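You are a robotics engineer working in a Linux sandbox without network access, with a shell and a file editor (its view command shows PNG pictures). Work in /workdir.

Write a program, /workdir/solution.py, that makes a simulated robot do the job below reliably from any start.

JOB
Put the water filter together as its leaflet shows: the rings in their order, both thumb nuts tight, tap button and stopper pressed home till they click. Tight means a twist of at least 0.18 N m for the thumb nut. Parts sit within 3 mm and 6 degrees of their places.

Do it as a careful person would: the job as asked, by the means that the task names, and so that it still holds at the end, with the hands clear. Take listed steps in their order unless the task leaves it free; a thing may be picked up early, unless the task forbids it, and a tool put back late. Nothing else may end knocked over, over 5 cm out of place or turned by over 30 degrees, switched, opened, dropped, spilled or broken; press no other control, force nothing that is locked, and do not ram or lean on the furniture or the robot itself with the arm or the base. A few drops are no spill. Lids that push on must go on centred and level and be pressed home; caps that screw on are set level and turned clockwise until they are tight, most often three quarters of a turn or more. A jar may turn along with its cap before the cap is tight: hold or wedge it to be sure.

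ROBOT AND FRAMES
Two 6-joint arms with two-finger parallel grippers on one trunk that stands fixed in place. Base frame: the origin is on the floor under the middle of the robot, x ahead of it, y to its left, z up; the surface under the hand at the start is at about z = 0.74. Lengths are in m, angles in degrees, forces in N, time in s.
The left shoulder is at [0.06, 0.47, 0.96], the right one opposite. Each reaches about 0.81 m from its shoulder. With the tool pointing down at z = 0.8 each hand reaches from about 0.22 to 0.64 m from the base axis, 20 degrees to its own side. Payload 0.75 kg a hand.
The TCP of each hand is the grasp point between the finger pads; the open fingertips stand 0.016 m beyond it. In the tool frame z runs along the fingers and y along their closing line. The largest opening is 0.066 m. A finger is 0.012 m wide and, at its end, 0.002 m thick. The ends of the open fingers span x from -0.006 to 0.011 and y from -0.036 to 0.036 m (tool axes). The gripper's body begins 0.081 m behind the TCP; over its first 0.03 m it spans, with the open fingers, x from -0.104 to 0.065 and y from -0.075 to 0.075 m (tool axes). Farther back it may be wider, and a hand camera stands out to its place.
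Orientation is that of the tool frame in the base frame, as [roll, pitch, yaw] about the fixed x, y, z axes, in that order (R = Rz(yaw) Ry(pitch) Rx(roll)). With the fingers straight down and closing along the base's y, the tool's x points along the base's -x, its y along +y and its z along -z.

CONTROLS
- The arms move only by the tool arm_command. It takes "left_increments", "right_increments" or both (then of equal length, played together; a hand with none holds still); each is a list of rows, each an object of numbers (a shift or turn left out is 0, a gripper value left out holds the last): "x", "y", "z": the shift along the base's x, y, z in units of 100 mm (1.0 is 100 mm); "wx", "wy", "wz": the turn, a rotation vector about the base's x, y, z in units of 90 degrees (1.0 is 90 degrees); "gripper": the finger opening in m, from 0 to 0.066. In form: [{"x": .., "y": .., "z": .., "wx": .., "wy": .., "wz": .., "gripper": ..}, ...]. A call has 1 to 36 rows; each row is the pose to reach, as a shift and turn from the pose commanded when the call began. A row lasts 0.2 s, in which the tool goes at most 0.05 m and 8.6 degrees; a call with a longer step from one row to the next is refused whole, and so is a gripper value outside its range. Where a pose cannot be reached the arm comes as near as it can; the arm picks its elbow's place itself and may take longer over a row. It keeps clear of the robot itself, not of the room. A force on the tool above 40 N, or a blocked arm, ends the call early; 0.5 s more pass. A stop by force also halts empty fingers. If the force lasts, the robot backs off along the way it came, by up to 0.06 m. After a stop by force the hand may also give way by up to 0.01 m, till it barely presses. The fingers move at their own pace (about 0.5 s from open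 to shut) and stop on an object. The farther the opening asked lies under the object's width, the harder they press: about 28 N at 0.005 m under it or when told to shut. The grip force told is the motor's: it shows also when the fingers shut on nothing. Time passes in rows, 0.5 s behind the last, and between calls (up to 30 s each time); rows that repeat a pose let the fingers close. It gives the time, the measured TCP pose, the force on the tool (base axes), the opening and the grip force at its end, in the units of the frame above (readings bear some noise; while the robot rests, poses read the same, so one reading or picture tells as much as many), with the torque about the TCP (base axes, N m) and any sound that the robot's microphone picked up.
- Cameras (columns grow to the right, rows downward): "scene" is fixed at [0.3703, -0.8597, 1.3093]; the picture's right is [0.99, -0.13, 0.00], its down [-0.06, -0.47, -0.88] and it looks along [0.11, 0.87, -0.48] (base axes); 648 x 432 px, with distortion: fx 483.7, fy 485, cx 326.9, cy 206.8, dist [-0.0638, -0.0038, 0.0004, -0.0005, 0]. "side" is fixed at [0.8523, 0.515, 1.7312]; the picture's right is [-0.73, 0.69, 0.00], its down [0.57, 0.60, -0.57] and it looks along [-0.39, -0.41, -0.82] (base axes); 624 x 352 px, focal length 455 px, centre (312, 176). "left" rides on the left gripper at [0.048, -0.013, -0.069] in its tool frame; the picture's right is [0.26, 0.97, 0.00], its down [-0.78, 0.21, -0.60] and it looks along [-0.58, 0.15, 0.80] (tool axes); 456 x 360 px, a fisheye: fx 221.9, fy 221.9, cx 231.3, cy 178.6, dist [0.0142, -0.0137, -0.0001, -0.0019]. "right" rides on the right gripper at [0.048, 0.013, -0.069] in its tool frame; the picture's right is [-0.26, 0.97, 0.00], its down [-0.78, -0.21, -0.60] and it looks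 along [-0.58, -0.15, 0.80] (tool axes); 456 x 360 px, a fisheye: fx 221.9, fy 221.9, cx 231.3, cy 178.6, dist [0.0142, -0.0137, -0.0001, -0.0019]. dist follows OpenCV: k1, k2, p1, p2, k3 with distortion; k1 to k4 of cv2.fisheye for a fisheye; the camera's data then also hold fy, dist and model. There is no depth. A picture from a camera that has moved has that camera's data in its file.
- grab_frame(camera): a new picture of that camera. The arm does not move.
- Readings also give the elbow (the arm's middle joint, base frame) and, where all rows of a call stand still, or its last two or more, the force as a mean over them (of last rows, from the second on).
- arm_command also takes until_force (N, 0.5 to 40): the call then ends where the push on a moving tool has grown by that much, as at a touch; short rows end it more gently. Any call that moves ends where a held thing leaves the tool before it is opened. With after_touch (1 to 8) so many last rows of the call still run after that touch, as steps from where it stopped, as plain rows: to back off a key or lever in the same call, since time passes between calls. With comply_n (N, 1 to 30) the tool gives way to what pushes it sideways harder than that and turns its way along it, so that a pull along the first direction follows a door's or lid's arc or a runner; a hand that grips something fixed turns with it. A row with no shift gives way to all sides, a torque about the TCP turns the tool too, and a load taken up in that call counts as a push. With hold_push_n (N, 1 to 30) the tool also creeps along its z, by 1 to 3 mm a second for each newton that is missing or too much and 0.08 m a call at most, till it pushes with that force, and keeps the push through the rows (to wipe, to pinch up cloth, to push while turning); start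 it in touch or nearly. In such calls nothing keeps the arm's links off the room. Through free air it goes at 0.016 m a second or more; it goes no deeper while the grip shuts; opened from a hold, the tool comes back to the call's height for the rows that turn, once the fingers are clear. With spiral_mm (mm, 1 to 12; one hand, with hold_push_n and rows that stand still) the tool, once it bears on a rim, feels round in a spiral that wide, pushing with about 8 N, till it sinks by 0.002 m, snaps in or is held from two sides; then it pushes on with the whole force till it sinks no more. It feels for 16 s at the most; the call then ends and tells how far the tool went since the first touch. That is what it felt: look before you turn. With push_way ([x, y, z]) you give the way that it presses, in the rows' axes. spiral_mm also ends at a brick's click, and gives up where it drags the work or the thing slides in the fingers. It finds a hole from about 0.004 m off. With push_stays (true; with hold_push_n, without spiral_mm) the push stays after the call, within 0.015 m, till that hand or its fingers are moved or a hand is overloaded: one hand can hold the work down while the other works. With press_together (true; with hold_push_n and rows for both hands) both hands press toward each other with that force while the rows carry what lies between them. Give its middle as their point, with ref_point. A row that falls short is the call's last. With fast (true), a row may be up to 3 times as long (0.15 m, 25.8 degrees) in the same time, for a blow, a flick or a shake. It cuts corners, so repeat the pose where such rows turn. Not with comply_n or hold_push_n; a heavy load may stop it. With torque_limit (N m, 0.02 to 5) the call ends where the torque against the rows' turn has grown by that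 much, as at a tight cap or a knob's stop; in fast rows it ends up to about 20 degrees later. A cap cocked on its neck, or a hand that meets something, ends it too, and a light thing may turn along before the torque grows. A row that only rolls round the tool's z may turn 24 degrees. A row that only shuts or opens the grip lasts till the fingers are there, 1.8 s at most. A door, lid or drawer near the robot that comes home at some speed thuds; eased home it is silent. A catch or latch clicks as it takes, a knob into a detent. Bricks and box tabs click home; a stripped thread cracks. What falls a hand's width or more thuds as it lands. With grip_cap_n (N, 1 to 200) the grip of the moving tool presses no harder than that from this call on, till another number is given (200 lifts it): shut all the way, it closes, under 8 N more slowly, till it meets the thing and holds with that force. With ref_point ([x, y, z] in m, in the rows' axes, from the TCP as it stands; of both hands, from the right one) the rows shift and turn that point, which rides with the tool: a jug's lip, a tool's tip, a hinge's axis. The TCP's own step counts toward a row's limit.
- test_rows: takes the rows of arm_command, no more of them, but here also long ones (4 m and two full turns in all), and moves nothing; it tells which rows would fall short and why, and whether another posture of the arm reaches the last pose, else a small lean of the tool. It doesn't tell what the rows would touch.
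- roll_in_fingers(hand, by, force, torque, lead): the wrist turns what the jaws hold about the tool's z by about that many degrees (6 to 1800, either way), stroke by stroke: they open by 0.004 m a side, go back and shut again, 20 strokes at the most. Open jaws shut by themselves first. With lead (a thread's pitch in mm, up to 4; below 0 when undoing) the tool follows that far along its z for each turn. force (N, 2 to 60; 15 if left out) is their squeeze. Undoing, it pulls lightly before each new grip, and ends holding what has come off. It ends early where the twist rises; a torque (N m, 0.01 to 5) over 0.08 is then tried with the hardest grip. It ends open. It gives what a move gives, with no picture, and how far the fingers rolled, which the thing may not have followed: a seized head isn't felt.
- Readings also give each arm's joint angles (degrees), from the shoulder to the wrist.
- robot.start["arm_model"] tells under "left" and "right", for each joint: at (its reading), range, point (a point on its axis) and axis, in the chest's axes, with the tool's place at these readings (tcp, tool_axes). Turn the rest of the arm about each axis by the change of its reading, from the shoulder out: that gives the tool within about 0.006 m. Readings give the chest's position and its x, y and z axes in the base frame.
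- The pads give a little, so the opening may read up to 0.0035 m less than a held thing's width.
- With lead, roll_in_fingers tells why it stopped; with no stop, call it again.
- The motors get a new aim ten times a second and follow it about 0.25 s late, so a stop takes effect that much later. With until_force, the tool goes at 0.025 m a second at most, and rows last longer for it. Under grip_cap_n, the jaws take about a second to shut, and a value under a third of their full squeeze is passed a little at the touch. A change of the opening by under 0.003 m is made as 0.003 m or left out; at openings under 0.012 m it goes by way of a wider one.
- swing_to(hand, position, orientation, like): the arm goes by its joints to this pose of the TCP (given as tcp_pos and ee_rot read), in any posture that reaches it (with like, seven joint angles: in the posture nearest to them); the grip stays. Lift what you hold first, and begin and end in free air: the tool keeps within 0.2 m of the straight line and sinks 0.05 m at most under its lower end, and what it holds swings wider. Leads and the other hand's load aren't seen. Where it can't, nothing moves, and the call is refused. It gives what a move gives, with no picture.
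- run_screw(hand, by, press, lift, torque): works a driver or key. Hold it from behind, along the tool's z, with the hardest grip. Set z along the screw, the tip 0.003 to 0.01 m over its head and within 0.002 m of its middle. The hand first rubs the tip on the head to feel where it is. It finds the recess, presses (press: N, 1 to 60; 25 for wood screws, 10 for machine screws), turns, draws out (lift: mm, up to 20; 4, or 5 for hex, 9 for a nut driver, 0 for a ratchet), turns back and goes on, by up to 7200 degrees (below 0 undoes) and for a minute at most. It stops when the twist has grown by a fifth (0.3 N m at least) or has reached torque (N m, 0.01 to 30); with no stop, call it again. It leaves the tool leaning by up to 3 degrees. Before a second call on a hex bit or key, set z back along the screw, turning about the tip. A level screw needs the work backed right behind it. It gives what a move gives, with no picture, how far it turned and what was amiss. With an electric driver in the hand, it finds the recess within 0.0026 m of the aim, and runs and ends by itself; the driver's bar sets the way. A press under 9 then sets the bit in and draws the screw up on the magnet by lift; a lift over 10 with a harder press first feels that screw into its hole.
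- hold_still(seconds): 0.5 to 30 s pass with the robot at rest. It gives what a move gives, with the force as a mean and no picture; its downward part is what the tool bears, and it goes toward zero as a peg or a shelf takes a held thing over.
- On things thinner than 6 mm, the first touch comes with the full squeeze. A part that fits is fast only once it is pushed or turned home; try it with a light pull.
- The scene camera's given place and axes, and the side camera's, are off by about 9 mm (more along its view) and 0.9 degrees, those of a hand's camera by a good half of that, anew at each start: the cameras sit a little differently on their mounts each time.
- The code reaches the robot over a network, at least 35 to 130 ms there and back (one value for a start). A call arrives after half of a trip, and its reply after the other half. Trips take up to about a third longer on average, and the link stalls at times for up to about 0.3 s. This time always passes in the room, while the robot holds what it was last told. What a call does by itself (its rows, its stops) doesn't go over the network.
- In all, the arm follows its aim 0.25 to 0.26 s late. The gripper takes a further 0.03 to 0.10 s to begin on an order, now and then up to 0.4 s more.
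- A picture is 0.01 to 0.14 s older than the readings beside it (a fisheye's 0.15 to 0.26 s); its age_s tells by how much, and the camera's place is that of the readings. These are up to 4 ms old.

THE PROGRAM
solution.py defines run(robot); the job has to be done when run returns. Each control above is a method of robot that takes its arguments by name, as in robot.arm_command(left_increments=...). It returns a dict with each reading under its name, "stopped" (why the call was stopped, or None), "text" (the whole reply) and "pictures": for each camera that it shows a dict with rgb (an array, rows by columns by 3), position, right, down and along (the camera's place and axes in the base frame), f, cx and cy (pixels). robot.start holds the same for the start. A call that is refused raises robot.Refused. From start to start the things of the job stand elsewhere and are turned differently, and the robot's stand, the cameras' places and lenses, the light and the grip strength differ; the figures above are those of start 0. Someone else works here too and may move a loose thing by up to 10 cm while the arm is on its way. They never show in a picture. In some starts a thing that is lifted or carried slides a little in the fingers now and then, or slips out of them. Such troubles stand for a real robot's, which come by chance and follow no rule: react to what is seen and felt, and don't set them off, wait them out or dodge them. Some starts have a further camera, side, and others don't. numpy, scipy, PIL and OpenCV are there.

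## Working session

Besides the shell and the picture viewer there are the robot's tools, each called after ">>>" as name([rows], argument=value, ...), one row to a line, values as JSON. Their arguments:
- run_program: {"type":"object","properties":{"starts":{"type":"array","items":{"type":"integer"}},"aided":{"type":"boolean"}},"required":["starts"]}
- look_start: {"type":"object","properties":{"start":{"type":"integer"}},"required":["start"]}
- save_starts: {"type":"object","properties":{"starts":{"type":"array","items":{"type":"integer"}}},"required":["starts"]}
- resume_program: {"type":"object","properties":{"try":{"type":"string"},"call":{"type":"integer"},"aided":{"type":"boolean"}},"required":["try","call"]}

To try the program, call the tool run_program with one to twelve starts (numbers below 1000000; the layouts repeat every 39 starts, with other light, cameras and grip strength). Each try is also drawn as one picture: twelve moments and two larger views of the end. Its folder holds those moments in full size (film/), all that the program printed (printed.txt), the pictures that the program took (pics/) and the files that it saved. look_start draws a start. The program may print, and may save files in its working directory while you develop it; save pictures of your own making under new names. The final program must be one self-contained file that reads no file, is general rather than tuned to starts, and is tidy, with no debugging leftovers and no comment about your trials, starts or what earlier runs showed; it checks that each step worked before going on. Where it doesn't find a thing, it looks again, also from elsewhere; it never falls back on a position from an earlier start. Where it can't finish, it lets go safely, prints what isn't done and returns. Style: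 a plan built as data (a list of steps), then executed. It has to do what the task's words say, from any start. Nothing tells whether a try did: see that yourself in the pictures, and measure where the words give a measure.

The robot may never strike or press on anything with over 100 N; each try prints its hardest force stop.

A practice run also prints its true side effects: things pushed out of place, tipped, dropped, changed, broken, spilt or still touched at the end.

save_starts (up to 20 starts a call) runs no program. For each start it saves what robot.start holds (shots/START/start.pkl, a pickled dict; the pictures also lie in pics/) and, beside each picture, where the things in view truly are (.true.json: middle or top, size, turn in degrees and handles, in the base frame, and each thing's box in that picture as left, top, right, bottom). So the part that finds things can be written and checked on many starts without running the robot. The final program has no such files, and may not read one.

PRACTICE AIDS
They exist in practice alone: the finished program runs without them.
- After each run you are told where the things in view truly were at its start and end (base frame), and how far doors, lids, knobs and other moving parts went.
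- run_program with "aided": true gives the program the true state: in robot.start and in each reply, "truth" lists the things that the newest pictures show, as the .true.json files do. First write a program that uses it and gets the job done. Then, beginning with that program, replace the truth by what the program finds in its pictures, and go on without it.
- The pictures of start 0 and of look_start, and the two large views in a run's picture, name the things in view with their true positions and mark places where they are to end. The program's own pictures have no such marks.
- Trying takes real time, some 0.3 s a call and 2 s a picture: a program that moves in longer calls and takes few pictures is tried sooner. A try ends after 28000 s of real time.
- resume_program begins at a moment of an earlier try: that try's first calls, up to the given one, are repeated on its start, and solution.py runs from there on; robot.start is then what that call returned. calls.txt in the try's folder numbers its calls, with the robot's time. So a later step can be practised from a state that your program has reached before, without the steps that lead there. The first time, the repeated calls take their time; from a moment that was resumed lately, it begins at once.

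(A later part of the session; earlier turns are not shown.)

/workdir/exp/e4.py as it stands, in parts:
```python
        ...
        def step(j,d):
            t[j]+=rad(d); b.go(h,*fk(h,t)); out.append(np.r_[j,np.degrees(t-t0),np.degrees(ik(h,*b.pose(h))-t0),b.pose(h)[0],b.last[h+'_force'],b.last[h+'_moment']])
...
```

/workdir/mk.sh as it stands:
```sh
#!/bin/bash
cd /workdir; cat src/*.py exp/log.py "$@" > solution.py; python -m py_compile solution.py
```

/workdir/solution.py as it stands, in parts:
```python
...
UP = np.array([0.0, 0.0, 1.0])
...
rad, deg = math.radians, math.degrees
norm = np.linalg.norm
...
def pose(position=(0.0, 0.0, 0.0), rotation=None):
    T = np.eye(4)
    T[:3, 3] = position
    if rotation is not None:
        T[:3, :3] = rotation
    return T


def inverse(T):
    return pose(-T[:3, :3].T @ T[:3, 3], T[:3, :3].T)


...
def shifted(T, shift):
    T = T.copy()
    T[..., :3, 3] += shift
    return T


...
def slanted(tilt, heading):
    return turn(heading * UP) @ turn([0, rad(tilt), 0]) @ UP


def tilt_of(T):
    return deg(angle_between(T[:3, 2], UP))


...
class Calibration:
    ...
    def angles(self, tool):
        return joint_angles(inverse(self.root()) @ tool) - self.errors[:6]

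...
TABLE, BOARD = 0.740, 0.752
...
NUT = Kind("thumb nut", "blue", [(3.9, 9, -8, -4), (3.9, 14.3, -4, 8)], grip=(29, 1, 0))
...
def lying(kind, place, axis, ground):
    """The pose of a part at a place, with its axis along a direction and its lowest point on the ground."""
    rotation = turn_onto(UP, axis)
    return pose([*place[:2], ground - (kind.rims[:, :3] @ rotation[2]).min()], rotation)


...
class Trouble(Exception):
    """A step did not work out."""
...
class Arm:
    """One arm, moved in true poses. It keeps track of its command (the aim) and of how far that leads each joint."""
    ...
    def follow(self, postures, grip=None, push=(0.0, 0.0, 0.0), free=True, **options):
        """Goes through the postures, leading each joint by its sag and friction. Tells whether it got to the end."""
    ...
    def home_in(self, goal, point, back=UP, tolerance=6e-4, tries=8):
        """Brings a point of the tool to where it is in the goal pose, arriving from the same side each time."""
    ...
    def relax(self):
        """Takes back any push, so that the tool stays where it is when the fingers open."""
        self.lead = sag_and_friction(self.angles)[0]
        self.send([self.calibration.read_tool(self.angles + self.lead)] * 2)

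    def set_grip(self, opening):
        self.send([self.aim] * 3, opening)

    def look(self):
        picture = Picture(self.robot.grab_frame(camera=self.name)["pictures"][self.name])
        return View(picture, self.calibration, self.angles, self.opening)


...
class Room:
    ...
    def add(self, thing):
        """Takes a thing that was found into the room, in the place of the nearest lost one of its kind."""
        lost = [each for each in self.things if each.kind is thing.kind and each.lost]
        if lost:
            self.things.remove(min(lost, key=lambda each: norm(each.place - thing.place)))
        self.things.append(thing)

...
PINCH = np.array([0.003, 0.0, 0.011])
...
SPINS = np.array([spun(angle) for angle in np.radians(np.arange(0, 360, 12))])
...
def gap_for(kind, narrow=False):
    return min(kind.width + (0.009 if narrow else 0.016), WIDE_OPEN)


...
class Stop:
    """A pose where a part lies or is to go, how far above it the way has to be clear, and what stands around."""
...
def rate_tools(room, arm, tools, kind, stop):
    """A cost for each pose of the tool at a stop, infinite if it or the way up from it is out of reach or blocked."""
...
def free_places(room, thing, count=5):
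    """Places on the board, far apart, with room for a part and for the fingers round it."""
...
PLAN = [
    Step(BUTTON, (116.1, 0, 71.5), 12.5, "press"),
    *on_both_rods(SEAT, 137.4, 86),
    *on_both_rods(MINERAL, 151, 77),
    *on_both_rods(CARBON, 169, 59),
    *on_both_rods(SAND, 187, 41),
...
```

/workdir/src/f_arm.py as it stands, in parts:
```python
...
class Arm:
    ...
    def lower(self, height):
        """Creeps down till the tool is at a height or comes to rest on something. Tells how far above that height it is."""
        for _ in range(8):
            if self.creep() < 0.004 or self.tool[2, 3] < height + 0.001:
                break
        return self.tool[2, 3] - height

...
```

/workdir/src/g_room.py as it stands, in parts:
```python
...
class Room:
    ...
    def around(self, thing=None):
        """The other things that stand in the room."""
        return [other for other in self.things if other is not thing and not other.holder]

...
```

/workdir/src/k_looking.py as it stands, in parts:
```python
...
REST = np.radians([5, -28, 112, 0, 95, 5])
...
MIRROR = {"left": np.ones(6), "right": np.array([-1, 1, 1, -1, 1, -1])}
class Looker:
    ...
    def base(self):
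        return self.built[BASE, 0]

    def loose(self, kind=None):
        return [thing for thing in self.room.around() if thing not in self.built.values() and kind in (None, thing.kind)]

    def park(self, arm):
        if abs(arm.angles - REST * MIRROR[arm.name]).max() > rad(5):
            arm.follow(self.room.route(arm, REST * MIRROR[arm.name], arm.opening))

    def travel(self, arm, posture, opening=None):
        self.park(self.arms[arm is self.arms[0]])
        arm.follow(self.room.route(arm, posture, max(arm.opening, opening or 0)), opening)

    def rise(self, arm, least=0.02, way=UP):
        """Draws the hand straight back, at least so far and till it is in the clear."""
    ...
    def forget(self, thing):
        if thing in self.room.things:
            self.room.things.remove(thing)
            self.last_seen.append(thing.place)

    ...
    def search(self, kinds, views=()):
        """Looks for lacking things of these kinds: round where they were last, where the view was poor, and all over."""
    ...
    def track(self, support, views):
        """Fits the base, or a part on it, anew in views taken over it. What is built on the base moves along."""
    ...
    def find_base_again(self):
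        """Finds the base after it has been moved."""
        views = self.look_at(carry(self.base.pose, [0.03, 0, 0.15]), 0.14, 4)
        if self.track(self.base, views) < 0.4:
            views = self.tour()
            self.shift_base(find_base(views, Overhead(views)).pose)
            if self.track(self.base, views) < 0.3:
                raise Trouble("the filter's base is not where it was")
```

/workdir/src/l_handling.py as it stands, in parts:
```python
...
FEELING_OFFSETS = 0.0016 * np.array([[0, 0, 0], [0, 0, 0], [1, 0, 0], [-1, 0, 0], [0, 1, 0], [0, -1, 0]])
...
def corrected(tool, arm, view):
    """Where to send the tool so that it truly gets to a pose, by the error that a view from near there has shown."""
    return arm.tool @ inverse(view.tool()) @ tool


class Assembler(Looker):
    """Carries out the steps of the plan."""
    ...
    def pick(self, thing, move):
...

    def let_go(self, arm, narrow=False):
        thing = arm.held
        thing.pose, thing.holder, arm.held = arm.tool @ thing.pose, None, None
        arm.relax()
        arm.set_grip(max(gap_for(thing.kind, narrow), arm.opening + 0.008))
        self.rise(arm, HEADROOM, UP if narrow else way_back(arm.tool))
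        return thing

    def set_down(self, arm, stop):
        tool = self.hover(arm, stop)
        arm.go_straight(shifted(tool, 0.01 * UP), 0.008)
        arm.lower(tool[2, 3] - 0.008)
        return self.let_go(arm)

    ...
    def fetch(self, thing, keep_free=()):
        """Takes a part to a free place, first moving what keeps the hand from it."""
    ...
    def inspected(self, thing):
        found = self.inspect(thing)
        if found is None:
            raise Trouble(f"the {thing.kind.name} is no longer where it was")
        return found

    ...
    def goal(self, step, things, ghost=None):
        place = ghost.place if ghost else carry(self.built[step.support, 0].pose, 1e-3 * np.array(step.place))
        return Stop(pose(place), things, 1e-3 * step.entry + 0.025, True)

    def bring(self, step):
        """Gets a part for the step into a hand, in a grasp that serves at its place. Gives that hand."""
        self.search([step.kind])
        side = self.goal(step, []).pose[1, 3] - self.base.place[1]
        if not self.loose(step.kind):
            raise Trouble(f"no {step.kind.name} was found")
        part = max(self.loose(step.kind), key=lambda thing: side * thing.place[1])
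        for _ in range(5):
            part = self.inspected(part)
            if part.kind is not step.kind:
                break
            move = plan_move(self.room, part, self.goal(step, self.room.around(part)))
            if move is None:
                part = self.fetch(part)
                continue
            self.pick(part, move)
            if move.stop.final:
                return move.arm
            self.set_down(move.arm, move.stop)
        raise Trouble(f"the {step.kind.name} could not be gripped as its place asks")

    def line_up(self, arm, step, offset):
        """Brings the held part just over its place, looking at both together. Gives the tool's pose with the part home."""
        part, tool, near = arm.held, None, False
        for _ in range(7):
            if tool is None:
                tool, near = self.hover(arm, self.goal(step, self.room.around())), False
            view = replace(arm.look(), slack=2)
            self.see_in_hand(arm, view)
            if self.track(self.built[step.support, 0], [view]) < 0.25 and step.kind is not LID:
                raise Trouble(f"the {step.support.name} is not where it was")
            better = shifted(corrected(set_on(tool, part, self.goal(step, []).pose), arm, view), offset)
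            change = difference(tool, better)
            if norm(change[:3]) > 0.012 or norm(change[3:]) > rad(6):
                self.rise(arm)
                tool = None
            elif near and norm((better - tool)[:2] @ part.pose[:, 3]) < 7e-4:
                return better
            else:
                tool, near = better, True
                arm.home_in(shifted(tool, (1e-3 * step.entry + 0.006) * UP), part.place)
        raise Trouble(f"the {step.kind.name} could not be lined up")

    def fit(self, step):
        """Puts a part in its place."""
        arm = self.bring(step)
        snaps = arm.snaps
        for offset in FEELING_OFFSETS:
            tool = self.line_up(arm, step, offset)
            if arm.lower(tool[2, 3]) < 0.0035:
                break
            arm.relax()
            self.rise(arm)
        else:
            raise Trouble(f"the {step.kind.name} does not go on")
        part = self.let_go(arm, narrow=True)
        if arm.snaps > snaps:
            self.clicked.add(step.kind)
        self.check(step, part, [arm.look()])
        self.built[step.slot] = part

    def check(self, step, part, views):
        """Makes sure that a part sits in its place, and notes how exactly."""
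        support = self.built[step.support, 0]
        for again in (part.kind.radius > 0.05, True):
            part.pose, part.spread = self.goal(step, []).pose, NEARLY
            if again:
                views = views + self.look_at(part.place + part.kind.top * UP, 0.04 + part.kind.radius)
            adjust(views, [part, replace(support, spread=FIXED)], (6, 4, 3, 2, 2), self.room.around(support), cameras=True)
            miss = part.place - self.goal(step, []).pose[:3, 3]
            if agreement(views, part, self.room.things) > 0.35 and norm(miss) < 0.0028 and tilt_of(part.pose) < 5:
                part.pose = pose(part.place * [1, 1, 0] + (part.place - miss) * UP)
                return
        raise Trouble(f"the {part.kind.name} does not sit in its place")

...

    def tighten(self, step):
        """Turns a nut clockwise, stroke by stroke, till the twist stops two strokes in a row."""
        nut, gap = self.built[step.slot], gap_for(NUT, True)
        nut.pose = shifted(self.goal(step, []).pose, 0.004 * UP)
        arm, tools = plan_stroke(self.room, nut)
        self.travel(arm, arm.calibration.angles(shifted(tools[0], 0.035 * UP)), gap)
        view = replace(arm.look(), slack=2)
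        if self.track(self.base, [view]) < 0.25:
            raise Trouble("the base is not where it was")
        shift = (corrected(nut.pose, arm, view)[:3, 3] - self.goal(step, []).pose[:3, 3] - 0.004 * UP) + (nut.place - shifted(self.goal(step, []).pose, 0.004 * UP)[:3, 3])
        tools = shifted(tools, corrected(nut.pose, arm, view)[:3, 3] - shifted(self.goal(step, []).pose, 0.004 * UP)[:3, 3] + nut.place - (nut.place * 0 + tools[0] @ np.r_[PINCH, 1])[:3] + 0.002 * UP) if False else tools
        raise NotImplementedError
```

```bash
cd /workdir; python - <<'E'
p='src/l_handling.py'; s=open(p).read()
a=s.index("    def tighten")
s=s[:a]+'''    def tighten(self, step):
        """Turns a nut clockwise, stroke by stroke, till the twist stops a stroke and then another at its very start."""
        nut, gap = self.built[step.slot], gap_for(NUT, True)
        nut.pose = planned = shifted(self.goal(step, []).pose, 0.004 * UP)
        arm, tools = plan_stroke(self.room, nut)
        self.travel(arm, arm.calibration.angles(shifted(tools[0], 0.035 * UP)), gap)
        view = replace(arm.look(), slack=2)
        if self.track(self.base, [view]) < 0.25:
            raise Trouble("the base is not where it was")
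        tools = shifted(tools, (corrected(nut.pose, arm, view) - planned)[:3, 3])
        postures, stalls = arm.calibration.angles(tools), 0
        arm.home_in(tools[0], PINCH, aside=0, tolerance=0.001, tries=2)
        while stalls < 2:
            turned = self.turned.get(step.slot, 0)
            arm.set_grip(0)
            if abs(arm.opening - NUT.width) > 0.007 or turned > 11 * 360:
                self.turned[step.slot] = min(turned, 5 * 360)
                raise Trouble("the thumb nut does not turn tight")
            try:
                late = turned > 4 * 360
                arm.follow(postures[1:] if late else postures[2::2], push=-12 * late * UP, free=False, torque_limit=0.25)
                reached, stalls = len(postures) - 1, 0
            except Stopped:
                reached = int(norm(postures - arm.angles, axis=1).argmin())
                stalls = stalls + 1 if reached < 10 else 1
            self.turned[step.slot] = turned + 4 * reached
            arm.relax()
            arm.set_grip(gap)
            arm.follow(postures[:reached + 1:2][::-1])
        self.rise(arm, HEADROOM)
        self.check(step, nut, [arm.look()])

    def recover(self):
        """Gets the hands clear after trouble, and puts down what they still hold."""
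        for arm in self.arms:
            if arm.held or not self.parked(arm):
                arm.relax()
                if arm.held and arm.opening < 0.5 * arm.held.kind.width:
                    self.forget(self.release(arm))
                if not arm.held:
                    arm.set_grip(arm.opening + 0.012)
                self.rise(arm, 0.04)
            if arm.held:
                self.put_aside(arm)

    def put_aside(self, arm):
        kind, others = arm.held.kind, self.room.around()
        for axis in (UP, (arm.tool @ arm.held.pose)[:3, 2], *(slanted(90, heading) for heading in HEADINGS), -UP):
            for place in free_places(self.room, kind, others):
                stop = Stop(lying(kind, place, axis, BOARD), others)
                if np.isfinite(rate_tools(self.room, arm, stop.pose @ SPINS @ inverse(arm.held.pose), kind, stop)).any():
                    return self.set_down(arm, stop)
        raise Trouble(f"there is no place to put the {kind.name} down")


# ---------------------------------------------------------------- the job

ATTEMPTS = 5


def insist(robot, worker, action, *arguments):
    """Does something, and after trouble recovers and tries again. Gives the last trouble, or None once it has worked."""
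    trouble = None
    for _ in range(ATTEMPTS):
        try:
            if trouble:
                worker.recover()
                worker.find_base_again()
            action(*arguments)
            return None
        except (Trouble, robot.Refused) as error:
            trouble = error
    return trouble


def run(robot):
    worker = Assembler(robot)
    to_do = list(PLAN)
    trouble = insist(robot, worker, worker.survey)
    if not trouble:
        insist(robot, worker, worker.prepare)
    while to_do and not trouble:
        trouble = insist(robot, worker, getattr(worker, to_do[0].action), to_do[0])
        if not trouble:
            to_do.pop(0)
    try:
        worker.recover()
        for arm in worker.arms:
            worker.park(arm)
    except (Trouble, robot.Refused) as error:
        print(f"The hands are not clear: {error}.")
    if to_do:
        print(f"Stopped, because {trouble}. Not done: {', '.join(map(str, to_do))}.")
    else:
        print("The filter is put together.")
'''
s=s.replace('''    def let_go(self, arm, narrow=False):
        thing = arm.held
        thing.pose, thing.holder, arm.held = arm.tool @ thing.pose, None, None
        arm.relax()
''','''    def release(self, arm):
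        thing = arm.held
        thing.pose, thing.holder, arm.held = arm.tool @ thing.pose, None, None
        return thing

    def let_go(self, arm, narrow=False):
        thing = self.release(arm)
        arm.relax()
''')
a=s.index("    def bring"); b=s.index("    def line_up")
s=s[:a]+'''    def bring(self, step):
        """Gets a part for the step into a hand, in a grasp that serves at its place, unless it lies there already."""
        self.search([step.kind])
        if not self.loose(step.kind):
            raise Trouble(f"no {step.kind.name} was found")
        place = self.goal(step, []).pose[:3, 3]
        part = max(self.loose(step.kind), key=lambda thing: (norm(thing.place[:2] - place[:2]) < 0.03,
                                                             thing.place[1] * (place - self.base.place)[1]))
        for _ in range(5):
            part = self.inspected(part)
            if part.kind is not step.kind:
                break
            if norm(part.place - place) < 0.0025:
                return part
            move = plan_move(self.room, part, self.goal(step, self.room.around(part)))
            if move is None:
                part = self.fetch(part)
                continue
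            self.pick(part, move)
            if move.stop.final:
                return part
            self.set_down(move.arm, move.stop)
        raise Trouble(f"the {step.kind.name} could not be gripped as its place asks")

'''+s[b:]
a=s.index("    def fit(self"); b=s.index("    def check(")
s=s[:a]+'''    def slide_on(self, arm, step):
        """Lowers the held part into its place and lets go. Where it catches, it is lifted and tried a little aside."""
        snaps = arm.snaps
        for offset in FEELING_OFFSETS:
            if arm.lower(self.line_up(arm, step, offset)[2, 3]) < 0.0035:
                if arm.snaps > snaps:
                    self.clicked.add(step.kind)
                return self.let_go(arm, narrow=True)
            arm.relax()
            self.rise(arm)
        raise Trouble(f"the {step.kind.name} does not go on")

    def fit(self, step):
        part, views = self.bring(step), []
        for arm in self.arms:
            if arm.held:
                self.slide_on(arm, step)
                views.append(arm.look())
        self.check(step, part, views)
        self.built[step.slot] = part

'''+s[b:]
s=s.replace("for again in (part.kind.radius > 0.05, True):","for again in (part.kind.radius > 0.05 or not views, True):")
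open(p,'w').write(s)
p='src/k_looking.py'; s=open(p).read()
s=s.replace('''    def park(self, arm):
        if abs(arm.angles - REST * MIRROR[arm.name]).max() > rad(5):
''','''    def parked(self, arm):
        return abs(arm.angles - REST * MIRROR[arm.name]).max() < rad(5)

    def park(self, arm):
        if not self.parked(arm):
''').replace('''        """Finds the base after it has been moved."""
''','''        """Makes sure where the base stands, in case it has been moved."""
        if not self.built:
            return
''')
open(p,'w').write(s)
E
cat > exp/log.py <<'E'


# ======== development trace
import pickle, time, functools, traceback, sys
np.set_printoptions(suppress=True,linewidth=200)
def say(*a): open('out.txt','a').write('  '*DEPTH[0]+' '.join(str(np.round(x,2)) if isinstance(x,(np.ndarray,float)) else str(x) for x in a)+'\n')
DEPTH=[0]; SNAPS=[]; G={}
class Logged:
    def __init__(s,r): s.r=r; s.start=r.start; s.Refused=r.Refused; s.log=[('start',{},dict(r.start))]; s.time=0; s.truth=[]; G['robot']=s
    def __getattr__(s,n):
        def f(**k):
            r=getattr(s.r,n)(**k); d=dict(r); d.pop('text',None)
            if d.get('pictures'): d['pictures']={c:{**p,'rgb':cv2.imencode('.png',np.asarray(p['rgb'],np.uint8))[1]} for c,p in d['pictures'].items()}
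            s.log.append((n,k,d)); s.time=r.get('time',s.time)
            if n=='grab_frame': s.truth=r.get('truth') or []
            if r.get('heard') or r.get('stopped'): say('!!',len(s.log)-1,r.get('heard'),r.get('stopped'))
            return r
        return f
    def done(s): pickle.dump(s.log,open('log.pkl','wb')); pickle.dump(SNAPS,open('snaps.pkl','wb'))
def brief(x):
    if isinstance(x,Thing): return f"{x.kind.name}{(x.place*1e3).round(1).tolist()}t{tilt_of(x.pose):.0f}"
    if isinstance(x,Arm): return x.name
    if isinstance(x,Move): return f"{x.arm.name} lean{180-tilt_of(x.tool):.0f} c{x.cost:.1f} ->{'FINAL' if x.stop.final else (x.stop.pose[:3,3].round(2).tolist(),round(tilt_of(x.stop.pose)))}"
    if isinstance(x,Step): return f"{x} {x.place[1]}"
    if isinstance(x,(float,np.floating)): return f"{x:.4g}"
    if isinstance(x,tuple): return ' '.join(map(brief,x))
    if isinstance(x,Kind): return x.name
    return ''
def snap(name,args):
    w=G.get('w')
    if w: SNAPS.append(dict(name=name,call=len(G['robot'].log),args=[brief(a) for a in args],errors=[a.calibration.errors.copy() for a in w.arms],board=w.room.board,backdrop=None,
        things=[(t.kind.name,t.pose.copy(),[a.calibration for a in w.arms].index(t.holder) if t.holder else None,t in w.built.values()) for t in w.room.things],
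        thing=[(a.kind.name,a.pose.copy()) for a in args if isinstance(a,Thing)]))
def traced(f,name,head=True,after=None):
    @functools.wraps(f)
    def g(*a,**k):
        snap(name,a); t=time.process_time()
        if head: say(f"{name} [{len(G['robot'].log)} {G['robot'].time:.0f}s]",' '.join(filter(None,map(brief,a))))
        DEPTH[0]+=head
        try: r=f(*a,**k)
        except Exception as e:
            if not getattr(e,'told',0): say('XX',name,type(e).__name__,e); e.told=1
            raise
        finally: DEPTH[0]-=head
        if not head or after: say(f"={name}",brief(r),after(r,*a) if after else '',f'cpu{time.process_time()-t:.0f}' if time.process_time()-t>3 else '')
        return r
    return g
def true_near(name,p):
    c=[o for o in G['robot'].truth if o['name']==name and 'centre' in o]
    o=min(c,key=lambda o:norm(np.array(o['centre'])-p),default=None)
    return f"true{((np.array(o['centre'])-p)*1e3).round(1).tolist()}t{o['tilt']}" if o else ''
for n in ('survey','search','draw_base','fetch','prepare','fit','press','tighten','recover','pick','set_down','find_base_again','line_up'): setattr(Assembler,n,traced(getattr(Assembler,n),n))
Assembler.inspect=traced(Assembler.inspect,'inspect',False,lambda r,w,t:('from '+brief(t)+' '+true_near(t.kind.name,(r or t).place)))
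Assembler.check=traced(Assembler.check,'check',False,lambda r,w,s,p,v:f"{len(v)} miss{((p.place-w.goal(s,[]).pose[:3,3])*1e3).round(1)} a{G['a']:.2f} "+true_near(p.kind.name,p.place))
Assembler.see_in_hand=traced(Assembler.see_in_hand,'see_in_hand',False,lambda r,w,a,v:f"{(a.held.place*1e3).round(1)} ax{np.degrees(np.arcsin(a.held.axis[:2])).round(1)} a{agreement([v],a.held):.2f} op{a.opening*1e3:.1f}")
Assembler.track=traced(Assembler.track,'track',False,lambda r,w,s,v:f"{(w.base.place[:2]*1e3).round(1)} {deg(math.atan2(w.base.pose[1,0],w.base.pose[0,0])):.1f} cam{(v[0].error*np.r_[[1e3]*3,[57.3]*3]).round(1)}")
Arm.lower=traced(Arm.lower,'lower',False)
plan_move=traced(plan_move,'plan_move',False); plan_fetch=traced(plan_fetch,'plan_fetch',False); find_blocker=traced(find_blocker,'find_blocker',False)
plan_stroke=traced(plan_stroke,'plan_stroke',False,lambda r,*a:f"{len(r[1])*4}deg lean{180-tilt_of(r[1][0]):.0f}")
_rec=recognise
def recognise(*a,**k):
    r=_rec(*a,**k)
    if k.get('guess'): say('rec',brief(r))
    return r
_agr=agreement
def agreement(*a,**k): G['a']=_agr(*a,**k); return G['a']
_run=run; _init=Assembler.__init__
def _i(s,r): _init(s,r); G['w']=s
Assembler.__init__=_i
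def run(robot):
    robot=Logged(robot)
    try: _run(robot)
    except Exception: say(traceback.format_exc()); print('CRASH')
    finally: say('turned',list(G['w'].turned.values()),'cpu',time.process_time()); robot.done()
E
./mk.sh; python -c "
import solution"
```

```text
(no output)
```

>>> run_program(starts=[0,20], aided=true)

```text
start 0: the program ran to its end; ended at 708 s after 331 calls; force stops 1, the hardest at 41 N; side effects: wf base is still touched; wf stone0 is still touched; wf stone1 does not stay where it was left; picture: runs/034_start0/film.png
truly, at the start (base frame, m): filter base middle [0.417, 0.096, 0.861], turned -93.0 degrees; rubber seat middle [0.262, 0.379, 0.756], turned 15.0 degrees; mineral ring middle [0.235, 0.287, 0.759], turned 17.0 degrees; upper tank middle [0.547, 0.428, 0.804], turned -121.0 degrees; carbon ring middle [0.443, 0.241, 0.761], turned -71.0 degrees; ceramic candle middle [0.234, 0.073, 0.783], turned 157.0 degrees; rubber seat middle [0.271, -0.223, 0.756], turned -120.0 degrees; mineral ring middle [0.453, -0.323, 0.761], turned -106.0 degrees; carbon ring middle [0.224, -0.136, 0.761], turned 73.0 degrees; sand ring middle [0.356, 0.396, 0.761], turned 104.0 degrees; sand ring middle [0.366, -0.04, 0.761], turned -144.0 degrees; ceramic candle middle [0.301, -0.109, 0.783], turned -176.0 degrees; tank lid middle [0.443, -0.186, 0.769], turned -93.0 degrees; thumb nut middle [0.403, 0.515, 0.76], turned -81.0 degrees; thumb nut middle [0.284, -0.334, 0.76], turned -125.0 degrees; filler stopper middle [0.435, -0.058, 0.764], turned -111.0 degrees
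truly, at the end (base frame, m): filter base middle [0.4, 0.13, 0.875], turned -104.0 degrees; rubber seat middle [0.427, 0.169, 0.897], turned -23.0 degrees; mineral ring middle [0.414, 0.201, 0.911], turned -14.0 degrees; upper tank middle [0.547, 0.428, 0.804], turned -121.0 degrees; carbon ring middle [0.443, 0.241, 0.761], turned -71.0 degrees; ceramic candle middle [0.234, 0.073, 0.783], turned 157.0 degrees; rubber seat middle [0.408, 0.095, 0.912], turned 159.0 degrees; mineral ring middle [0.408, 0.098, 0.925], turned -18.0 degrees; carbon ring middle [0.224, -0.136, 0.761], turned 73.0 degrees; sand ring middle [0.356, 0.396, 0.761], turned 104.0 degrees; sand ring middle [0.366, -0.04, 0.761], turned -144.0 degrees; ceramic candle middle [0.301, -0.109, 0.783], turned -176.0 degrees; tank lid middle [0.443, -0.186, 0.769], turned -93.0 degrees; thumb nut middle [0.403, 0.515, 0.76], turned -81.0 degrees; thumb nut middle [0.284, -0.334, 0.76], turned -125.0 degrees; filler stopper middle [0.435, -0.058, 0.764], turned -111.0 degrees
The hands are not clear: the left arm was stopped: stopped in row 11 (left hand): the force on the tool passed its limit at 41 N (the readings are from after the stop); the commanded pose is now the measured one.
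Stopped, because no clear way for the left arm. Not done: fit a mineral ring, fit a carbon ring, fit a carbon ring, fit a sand ring, fit a sand ring, fit a ceramic candle, fit a ceramic candle, fit a thumb nut, fit a thumb nut, tighten a thumb nut, tighten a thumb nut, fit the upper tank, fit the tank lid, fit the filler stopper, press the filler stopper.

start 20: the program ran to its end; ended at 1305 s after 605 calls; force stops 0; side effects: none; picture: runs/034_start20/film.png
truly, at the start (base frame, m): filter base middle [0.523, -0.039, 0.861], turned -89.0 degrees; rubber seat middle [0.352, -0.035, 0.756], turned -178.0 degrees; mineral ring middle [0.306, 0.118, 0.761], turned -40.0 degrees; upper tank middle [0.609, 0.244, 0.804], turned 157.0 degrees; carbon ring middle [0.406, 0.272, 0.761], turned 62.0 degrees; ceramic candle middle [0.448, 0.145, 0.783], turned 176.0 degrees; rubber seat middle [0.321, -0.41, 0.756], turned 83.0 degrees; mineral ring middle [0.37, -0.312, 0.761], turned 17.0 degrees; carbon ring middle [0.314, -0.111, 0.761], turned 15.0 degrees; sand ring middle [0.338, 0.21, 0.761], turned -114.0 degrees; sand ring middle [0.322, -0.18, 0.761], turned -131.0 degrees; ceramic candle middle [0.498, -0.487, 0.783], turned -172.0 degrees; tank lid middle [0.534, -0.33, 0.769], turned -89.0 degrees; thumb nut middle [0.376, 0.384, 0.76], turned 60.0 degrees; thumb nut middle [0.374, -0.472, 0.76], turned 177.0 degrees; filler stopper middle [0.482, -0.176, 0.764], turned -137.0 degrees
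truly, at the end (base frame, m): filter base middle [0.524, -0.04, 0.861], turned -88.0 degrees; rubber seat middle [0.542, -0.001, 0.889], turned 112.0 degrees; mineral ring middle [0.306, 0.118, 0.761], turned -40.0 degrees; upper tank middle [0.609, 0.244, 0.804], turned 157.0 degrees; carbon ring middle [0.406, 0.272, 0.761], turned 62.0 degrees; ceramic candle middle [0.439, 0.148, 0.783], turned 175.0 degrees; rubber seat middle [0.544, -0.078, 0.889], turned 15.0 degrees; mineral ring middle [0.399, -0.228, 0.761], turned -175.0 degrees; carbon ring middle [0.314, -0.111, 0.761], turned 15.0 degrees; sand ring middle [0.338, 0.21, 0.761], turned -114.0 degrees; sand ring middle [0.322, -0.18, 0.761], turned -131.0 degrees; ceramic candle middle [0.498, -0.487, 0.783], turned -172.0 degrees; tank lid middle [0.534, -0.33, 0.769], turned -89.0 degrees; thumb nut middle [0.376, 0.384, 0.76], turned 60.0 degrees; thumb nut middle [0.374, -0.472, 0.76], turned 177.0 degrees; filler stopper middle [0.482, -0.176, 0.764], turned -137.0 degrees
Stopped, because the filter's base is not where it was. Not done: fit a mineral ring, fit a mineral ring, fit a carbon ring, fit a carbon ring, fit a sand ring, fit a sand ring, fit a ceramic candle, fit a ceramic candle, fit a thumb nut, fit a thumb nut, tighten a thumb nut, tighten a thumb nut, fit the upper tank, fit the tank lid, fit the filler stopper, press the filler stopper.
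```

```bash
cd /workdir; cut -c1-170 runs/034_start0/out.txt | head -90
```

```text
survey [1 0s] 
  search [66 168s] base tap button rubber seat mineral ring carbon ring sand ring ceramic candle thumb nut upper tank tank lid filler stopper
prepare [66 168s] 
fit [66 168s] fit the tap button 0
  search [66 168s] 
  rec 0.6484 tap button[343.1, 307.6, 759.3]t5
  =inspect tap button[343.1, 307.6, 759.3]t5 from tap button[342.1, 307.3, 761.0]t0  
  =plan_move left lean1 c0.5 ->FINAL  
  pick [71 204s] tap button[343.1, 307.6, 759.3]t5 left lean1 c0.5 ->FINAL
    =see_in_hand  [ 2.7  1.1 12.9] ax[-6.4  0.2] a0.64 op26.6 
  line_up [79 222s] left fit the tap button 0
    =see_in_hand  [ 3.   1.1 12.5] ax[-6.1  1.5] a0.68 op26.6 
    =track 0.6114 [437.3  94.9] 177.6 cam[-0.5  0.2 -0.3  0.1 -0.1 -0.2] 
    =see_in_hand  [ 3.4  1.2 12.1] ax[-5.2  2.2] a0.60 op26.6 
    =track 0.5551 [437.9  95. ] 177.6 cam[-0.5 -0.2 -0.2 -0.  -0.1 -0.1] 
    =see_in_hand  [ 3.2  1.2 12.6] ax[-5.9  2.3] a0.63 op26.6 
    =track 0.6232 [437.7  95.5] 177.7 cam[-0.4 -0.1 -0.2  0.  -0.1  0. ] 
  =lower -0.001054  
  =check  1 miss[0.1 0.  0. ] a0.61  
press [94 248s] press the tap button 0
  !! 99 snap None
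  =lower 0.007798  
fit [102 261s] fit a rubber seat 39
  search [102 261s] 
  rec 0.8584 rubber seat[273.8, -223.7, 756.5]t0
  =inspect rubber seat[273.8, -223.7, 756.5]t0 from rubber seat[273.1, -224.1, 756.5]t0 true[-2.8, 0.7, -0.5]t0 
  =plan_move right lean30 c1.6 ->FINAL  
  pick [107 274s] rubber seat[273.8, -223.7, 756.5]t0 right lean30 c1.6 ->FINAL
    =see_in_hand  [ 5.4 -0.1 18.9] ax[-28.5  -1. ] a0.79 op53.1 
  line_up [115 292s] right fit a rubber seat 39
    =see_in_hand  [ 5.7 -0.2 18.7] ax[-28.9  -0.9] a0.85 op53.1 
    =track 0.5872 [438.9  95.6] 178.4 cam[-0.2  1.4 -0.9 -0.2 -0.2 -0.3] 
    =see_in_hand  [ 5.7 -0.2 18.7] ax[-28.9  -0.7] a0.85 op53.1 
    =track 0.5849 [439.6  96. ] 179.4 cam[-0.8  1.7 -0.6 -0.3 -0.3 -0. ] 
    =see_in_hand  [ 5.7 -0.2 18.7] ax[-28.9  -0.7] a0.85 op53.1 
    =track 0.6528 [439.   96.3] 179.7 cam[-0.8  1.6 -0.3 -0.2 -0.1  0.1] 
  =lower 0.0005313  
  =check  1 miss[-1.9 -1.1  0. ] a0.89 true[-1.9, -0.2, -0.4]t0 
fit [142 345s] fit a rubber seat -39
  search [142 345s] 
  rec 0.8151 rubber seat[261.9, 379.3, 756.5]t0
  =inspect rubber seat[261.9, 379.3, 756.5]t0 from rubber seat[260.6, 378.2, 756.5]t0 true[0.1, -0.3, -0.5]t0 
  =plan_move left lean0 c1.2 ->FINAL  
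  pick [147 361s] rubber seat[261.9, 379.3, 756.5]t0 left lean0 c1.2 ->FINAL
    =see_in_hand  [ 2.1  0.9 17.7] ax[2.7 0.9] a0.78 op52.6 
  line_up [153 373s] left fit a rubber seat -39
    =see_in_hand  [ 2.3  1.  18.5] ax[7.6 2. ] a0.72 op52.6 
    =track 0.3459 [438.3  96.2] 179.7 cam[ 0.6 -0.7  1.7  0.2  0.1  0. ] 
    =see_in_hand  [ 2.3  1.1 19.1] ax[9.  2.3] a0.70 op52.6 
    =track 0.3848 [437.8  96. ] 179.7 cam[ 0.3 -0.9  1.9  0.3  0.1  0. ] 
  =lower 0.003442  
  =check  1 miss[1.  0.3 0. ] a0.88 true[-1.0, -0.3, -0.4]t0 
fit [171 408s] fit a mineral ring 39
  search [171 408s] 
  rec 0.9076 mineral ring[455.7, -324.0, 761.0]t0
  =inspect mineral ring[455.7, -324.0, 761.0]t0 from mineral ring[455.1, -323.2, 761.0]t0 true[-2.7, 1.0, -0.0]t0 
  =plan_move right lean36 c1.2 ->FINAL  
  pick [176 423s] mineral ring[455.7, -324.0, 761.0]t0 right lean36 c1.2 ->FINAL
    =see_in_hand  [ 3.8  0.3 11.6] ax[-35.8   0. ] a0.80 op38.9 
  line_up [182 437s] right fit a mineral ring 39
    =see_in_hand  [5.6 1.5 8.8] ax[-53.8  -1.9] a0.42 op38.9 
    =track 0.5289 [438.7  97.7] 178.7 cam[ 0.4  1.2 -0.7 -0.3  0.3 -0.2] 
    =see_in_hand  [ 7.5  0.3 15.8] ax[-36.4  -0.3] a0.91 op38.9 
    =track 0.6889 [438.  97.] 178.4 cam[ 1.1 -0.   0.4 -0.1  0.2  0.3] 
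    =see_in_hand  [ 7.8  0.3 15.6] ax[-36.5  -0.1] a0.81 op38.9 
    =track 0.5709 [438.5  97.2] 178.2 cam[ 0.4  1.8 -0.7 -0.2  0.1 -0.2] 
    =see_in_hand  [ 7.7  0.2 15.7] ax[-36.5  -0.1] a0.88 op38.9 
    =track 0.5347 [438.9  97.5] 178.3 cam[ 0.3  0.7  0.2 -0.3  0.1  0.1] 
  =lower 0.001921  
  =check  1 miss[-0.9 -0.2  0. ] a0.87 true[-1.8, -1.4, -0.0]t0 
fit [210 489s] fit a mineral ring -39
  search [210 489s] 
  rec 0.8219 mineral ring[235.1, 287.0, 759.8]t36
  =inspect mineral ring[235.1, 287.0, 759.8]t36 from mineral ring[234.7, 286.3, 759.7]t38 true[-0.1, -0.0, -0.8]t36 
  =plan_move left lean15 c0.2 ->FINAL  
  pick [215 504s] mineral ring[235.1, 287.0, 759.8]t36 left lean15 c0.2 ->FINAL
    =see_in_hand  [ 1.4  0.4 12.8] ax[41.5  0.8] a0.68 op39.0 
  line_up [223 518s] left fit a mineral ring -39
    =see_in_hand  [ 1.6  0.4 12. ] ax[43.4 -0.1] a0.73 op39.0 
    =track 0.4985 [439.1 101.2] 178.5 cam[-1.5 -2.1  5.3 -0.3 -0.   0.1] 
    =see_in_hand  [ 1.5  0.4 12. ] ax[42.9 -0.8] a0.73 op39.0 
    =track 0.4548 [440.2 103.7] 178.6 cam[-1.3 -1.   5.2 -0.8 -0.6  0.2] 
    =see_in_hand  [ 1.5  0.3 12. ] ax[42.8 -0.8] a0.74 op39.0 
    =track 0.4419 [440.9 105. ] 178.8 cam[-1.4  0.1  5.  -0.9 -0.5  0.1] 
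  =lower 0.07196  
  line_up [240 552s] left fit a mineral ring -39
    =see_in_hand  [ 1.6  0.3 11.9] ax[43.2 -0.3] a0.74 op39.0 
    =track 0.4419 [441.3 105.8] 178.9 cam[-1.4  0.5  4.7 -0.8 -0.4  0. ] 
    =see_in_hand  [ 1.5  0.3 11.9] ax[42.6 -1.5] a0.73 op38.9 
    =track 0.4394 [441.3 106.4] 178.6 cam[-1.5  1.1  4.  -0.8 -0.1 -0.2] 
```

```bash
cd /workdir; cut -c1-170 runs/034_start20/out.txt | head -100
```

```text
survey [1 0s] 
  rec 0.6058 mineral ring[306.6, 116.4, 761.0]t0
  =inspect mineral ring[306.6, 116.4, 761.0]t0 from mineral ring[306.2, 115.6, 761.0]t0 true[-0.6, 1.6, -0.0]t0 
  rec 0.5217 sand ring[338.5, 209.2, 761.0]t0
  =inspect sand ring[338.5, 209.2, 761.0]t0 from sand ring[338.3, 208.2, 761.0]t0 true[-0.5, 0.8, -0.0]t0 
  search [75 195s] base tap button rubber seat mineral ring carbon ring sand ring ceramic candle thumb nut upper tank tank lid filler stopper
prepare [75 195s] 
fit [75 195s] fit the tap button 0
  search [75 195s] 
  rec 0.7107 tap button[488.1, 81.7, 758.3]t5
  =inspect tap button[488.1, 81.7, 758.3]t5 from tap button[486.2, 81.1, 761.0]t0  
  =plan_move left lean15 c1.5 ->FINAL  
  pick [81 233s] tap button[488.1, 81.7, 758.3]t5 left lean15 c1.5 ->FINAL
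    =see_in_hand  [ 2.9  1.  11.4] ax[-18.9   0.5] a0.71 op26.2 
  line_up [91 260s] left fit the tap button 0
    =see_in_hand  [ 2.9  0.6 11.2] ax[-20.   -1.1] a0.74 op26.2 
    =track 0.6188 [542.8 -41.2] -179.0 cam[-0.3  0.8 -0.6  0.  -0.  -0.2] 
    =see_in_hand  [ 2.8  0.7 11.7] ax[-20.4  -1.8] a0.76 op26.2 
    =track 0.5094 [543.  -41.6] -179.0 cam[-0.7  1.  -0.4 -0.1 -0.1 -0.3] 
  =lower 0.0004132  
  =check  1 miss[ 0.8 -0.1  0. ] a0.60  
press [104 283s] press the tap button 0
  =lower 0.011  
  !! 115 snap None
fit [118 316s] fit a rubber seat 39
  search [118 316s] 
  rec 0.7761 rubber seat[321.5, -412.9, 756.5]t0
  =inspect rubber seat[321.5, -412.9, 756.5]t0 from rubber seat[321.0, -412.1, 756.5]t0 true[-0.5, 2.9, -0.5]t0 
  =plan_move right lean24 c1.5 ->FINAL  
  pick [122 326s] rubber seat[321.5, -412.9, 756.5]t0 right lean24 c1.5 ->FINAL
    =see_in_hand  [ 4.8 -0.6 20.2] ax[-22.4   0.1] a0.81 op52.8 
  line_up [130 343s] right fit a rubber seat 39
    =see_in_hand  [ 4.4 -0.7 20.4] ax[-21.7  -0.3] a0.87 op52.4 
    =track 0.4852 [544.3 -42. ] -178.7 cam[-0.2  0.9 -1.2 -0.1 -0.2 -0.5] 
    =see_in_hand  [ 4.5 -0.7 20.4] ax[-21.7  -0.3] a0.86 op52.4 
    =track 0.5241 [545.3 -41.5] -178.2 cam[-0.8  1.  -0.8 -0.2 -0.2 -0.2] 
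    =see_in_hand  [ 4.5 -0.6 20.3] ax[-21.8  -0.3] a0.86 op52.4 
    =track 0.5253 [545.8 -41.3] -177.9 cam[-0.8  1.1 -0.4 -0.3 -0.2 -0.3] 
  =lower -0.0002255  
  =check  1 miss[-1.1 -0.2  0. ] a0.87 true[-3.1, 2.5, -0.4]t0 
fit [152 383s] fit a rubber seat -39
  search [152 383s] 
  rec 0.8391 rubber seat[352.3, -36.1, 756.5]t0
  =inspect rubber seat[352.3, -36.1, 756.5]t0 from rubber seat[352.4, -36.7, 756.5]t0 true[-0.3, 1.1, -0.5]t0 
  =plan_move left lean42 c1.4 ->FINAL  
  pick [157 400s] rubber seat[352.3, -36.1, 756.5]t0 left lean42 c1.4 ->FINAL
    =see_in_hand  [ 9.   1.1 18.8] ax[-41.4  -1.1] a0.91 op52.8 
  line_up [165 417s] left fit a rubber seat -39
    =see_in_hand  [ 9.6  1.  18.3] ax[-41.8  -1. ] a0.89 op52.8 
    =track 0.502 [544.6 -41.5] -178.6 cam[ 0.7  1.3 -0.  -0.2  0.3 -0.6] 
    =see_in_hand  [ 9.6  1.1 18.2] ax[-41.6  -0.9] a0.89 op52.8 
    =track 0.4825 [543.8 -41.9] -178.8 cam[-0.   1.5 -0.1 -0.3  0.2 -0.7] 
  =lower 0.06074  
  line_up [176 438s] left fit a rubber seat -39
    =see_in_hand  [ 9.7  1.  18.1] ax[-40.9  -0.8] a0.88 op52.8 
    =track 0.5109 [545.1 -44.4] -179.5 cam[-0.1  2.6 -1.4 -0.3  0.2 -0.7] 
    =see_in_hand  [ 9.6  1.2 18.4] ax[-40.5  -0.9] a0.88 op52.8 
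    =track 0.5176 [545.  -45.2] -179.7 cam[-0.6  2.4 -0.4 -0.4  0.1 -0.6] 
  =lower 0.08503  
  line_up [189 459s] left fit a rubber seat -39
    =see_in_hand  [10.3  0.9 17.6] ax[-57.6   0.2] a0.90 op52.8 
    =track 0.5423 [544.8 -45.6] -179.4 cam[-1.3  0.6  1.1 -0.6 -0.1 -0.8] 
    =see_in_hand  [10.5  0.9 17.7] ax[-57.7   0.4] a0.88 op52.8 
    =track 0.6393 [544.3 -43.4] -179.1 cam[-0.3  1.1  2.  -0.4 -0.2  0.6] 
    =see_in_hand  [10.5  1.  17.6] ax[-57.6   0.5] a0.88 op52.4 
    =track 0.6316 [544.8 -43.9] -179.2 cam[ 0.2  1.9  0.6 -0.4 -0.1  0.5] 
    =see_in_hand  [10.5  0.9 17.6] ax[-57.5   0.5] a0.87 op52.4 
    =track 0.5878 [545.3 -44.4] -179.2 cam[ 0.3  2.3  0.5 -0.4 -0.1  0.6] 
    =see_in_hand  [10.5  1.  17.6] ax[-57.6   0.5] a0.86 op52.4 
    =track 0.6532 [545.5 -44.1] -179.2 cam[ 0.3  2.1  1.  -0.5 -0.1  0.6] 
    =see_in_hand  [10.5  1.  17.7] ax[-57.5   0.5] a0.87 op52.4 
    =track 0.614 [545.6 -44.1] -179.1 cam[ 0.5  2.   0.8 -0.5 -0.1  0.7] 
  =lower 0.002558  
  =check  1 miss[ 0.  -1.1  0. ] a0.89 true[-3.0, 5.3, -0.4]t0 
fit [226 522s] fit a mineral ring 39
  search [226 522s] 
  rec 0.8656 mineral ring[369.4, -314.2, 761.0]t0
  =inspect mineral ring[369.4, -314.2, 761.0]t0 from mineral ring[370.3, -314.3, 761.1]t0 true[0.6, 2.2, -0.0]t0 
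  =plan_move right lean30 c1.3 ->FINAL  
  pick [231 535s] mineral ring[369.4, -314.2, 761.0]t0 right lean30 c1.3 ->FINAL
    =see_in_hand  [ 2.8  0.  11.8] ax[-29.6   0.3] a0.89 op38.8 
  line_up [239 553s] right fit a mineral ring 39
    =see_in_hand  [ 3.2  0.1 11.4] ax[-30.    0.5] a0.89 op38.8 
    =track 0.5811 [544.7 -42.4] -179.4 cam[-1.7 -0.3  0.9 -0.1 -0.1  0.1] 
    =see_in_hand  [ 3.1  0.  11.6] ax[-29.9   0.6] a0.90 op38.8 
    =track 0.529 [545.4 -41.4] -178.7 cam[-1.1  0.7 -0.  -0.2 -0.2 -0.1] 
    =see_in_hand  [ 3.1  0.  11.6] ax[-29.9   0.5] a0.90 op38.8 
    =track 0.5811 [546.  -41.3] -178.1 cam[-1.1  1.6 -0.4 -0.4 -0.1 -0.5] 
  =lower 0.07305  
  line_up [257 587s] right fit a mineral ring 39
    =see_in_hand  [ 3.3  0.1 11.4] ax[-30.1   0.5] a0.87 op38.8 
    =track 0.5738 [546.3 -40.7] -177.9 cam[-0.8  1.5 -0.5 -0.3 -0.1 -0.2] 
    =see_in_hand  [ 3.1 -0.  11.6] ax[-29.9   0.6] a0.90 op38.8 
    =track 0.5857 [546.3 -40.7] -177.8 cam[-0.9  1.4  0.  -0.4 -0.  -0.4] 
    =see_in_hand  [ 3.1  0.  11.6] ax[-29.9   0.5] a0.90 op38.8 
    =track 0.5187 [546.8 -40. ] -177.6 cam[-0.6  0.9  0.4 -0.5  0.  -0.2] 
    =see_in_hand  [ 3.1 -0.  11.7] ax[-29.9   0.5] a0.90 op38.8 
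    =track 0.5699 [546.8 -40.3] -177.4 cam[-0.7  1.4  0.1 -0.4 -0.  -0.5] 
  =lower 0.07475  
  line_up [279 623s] right fit a mineral ring 39
```

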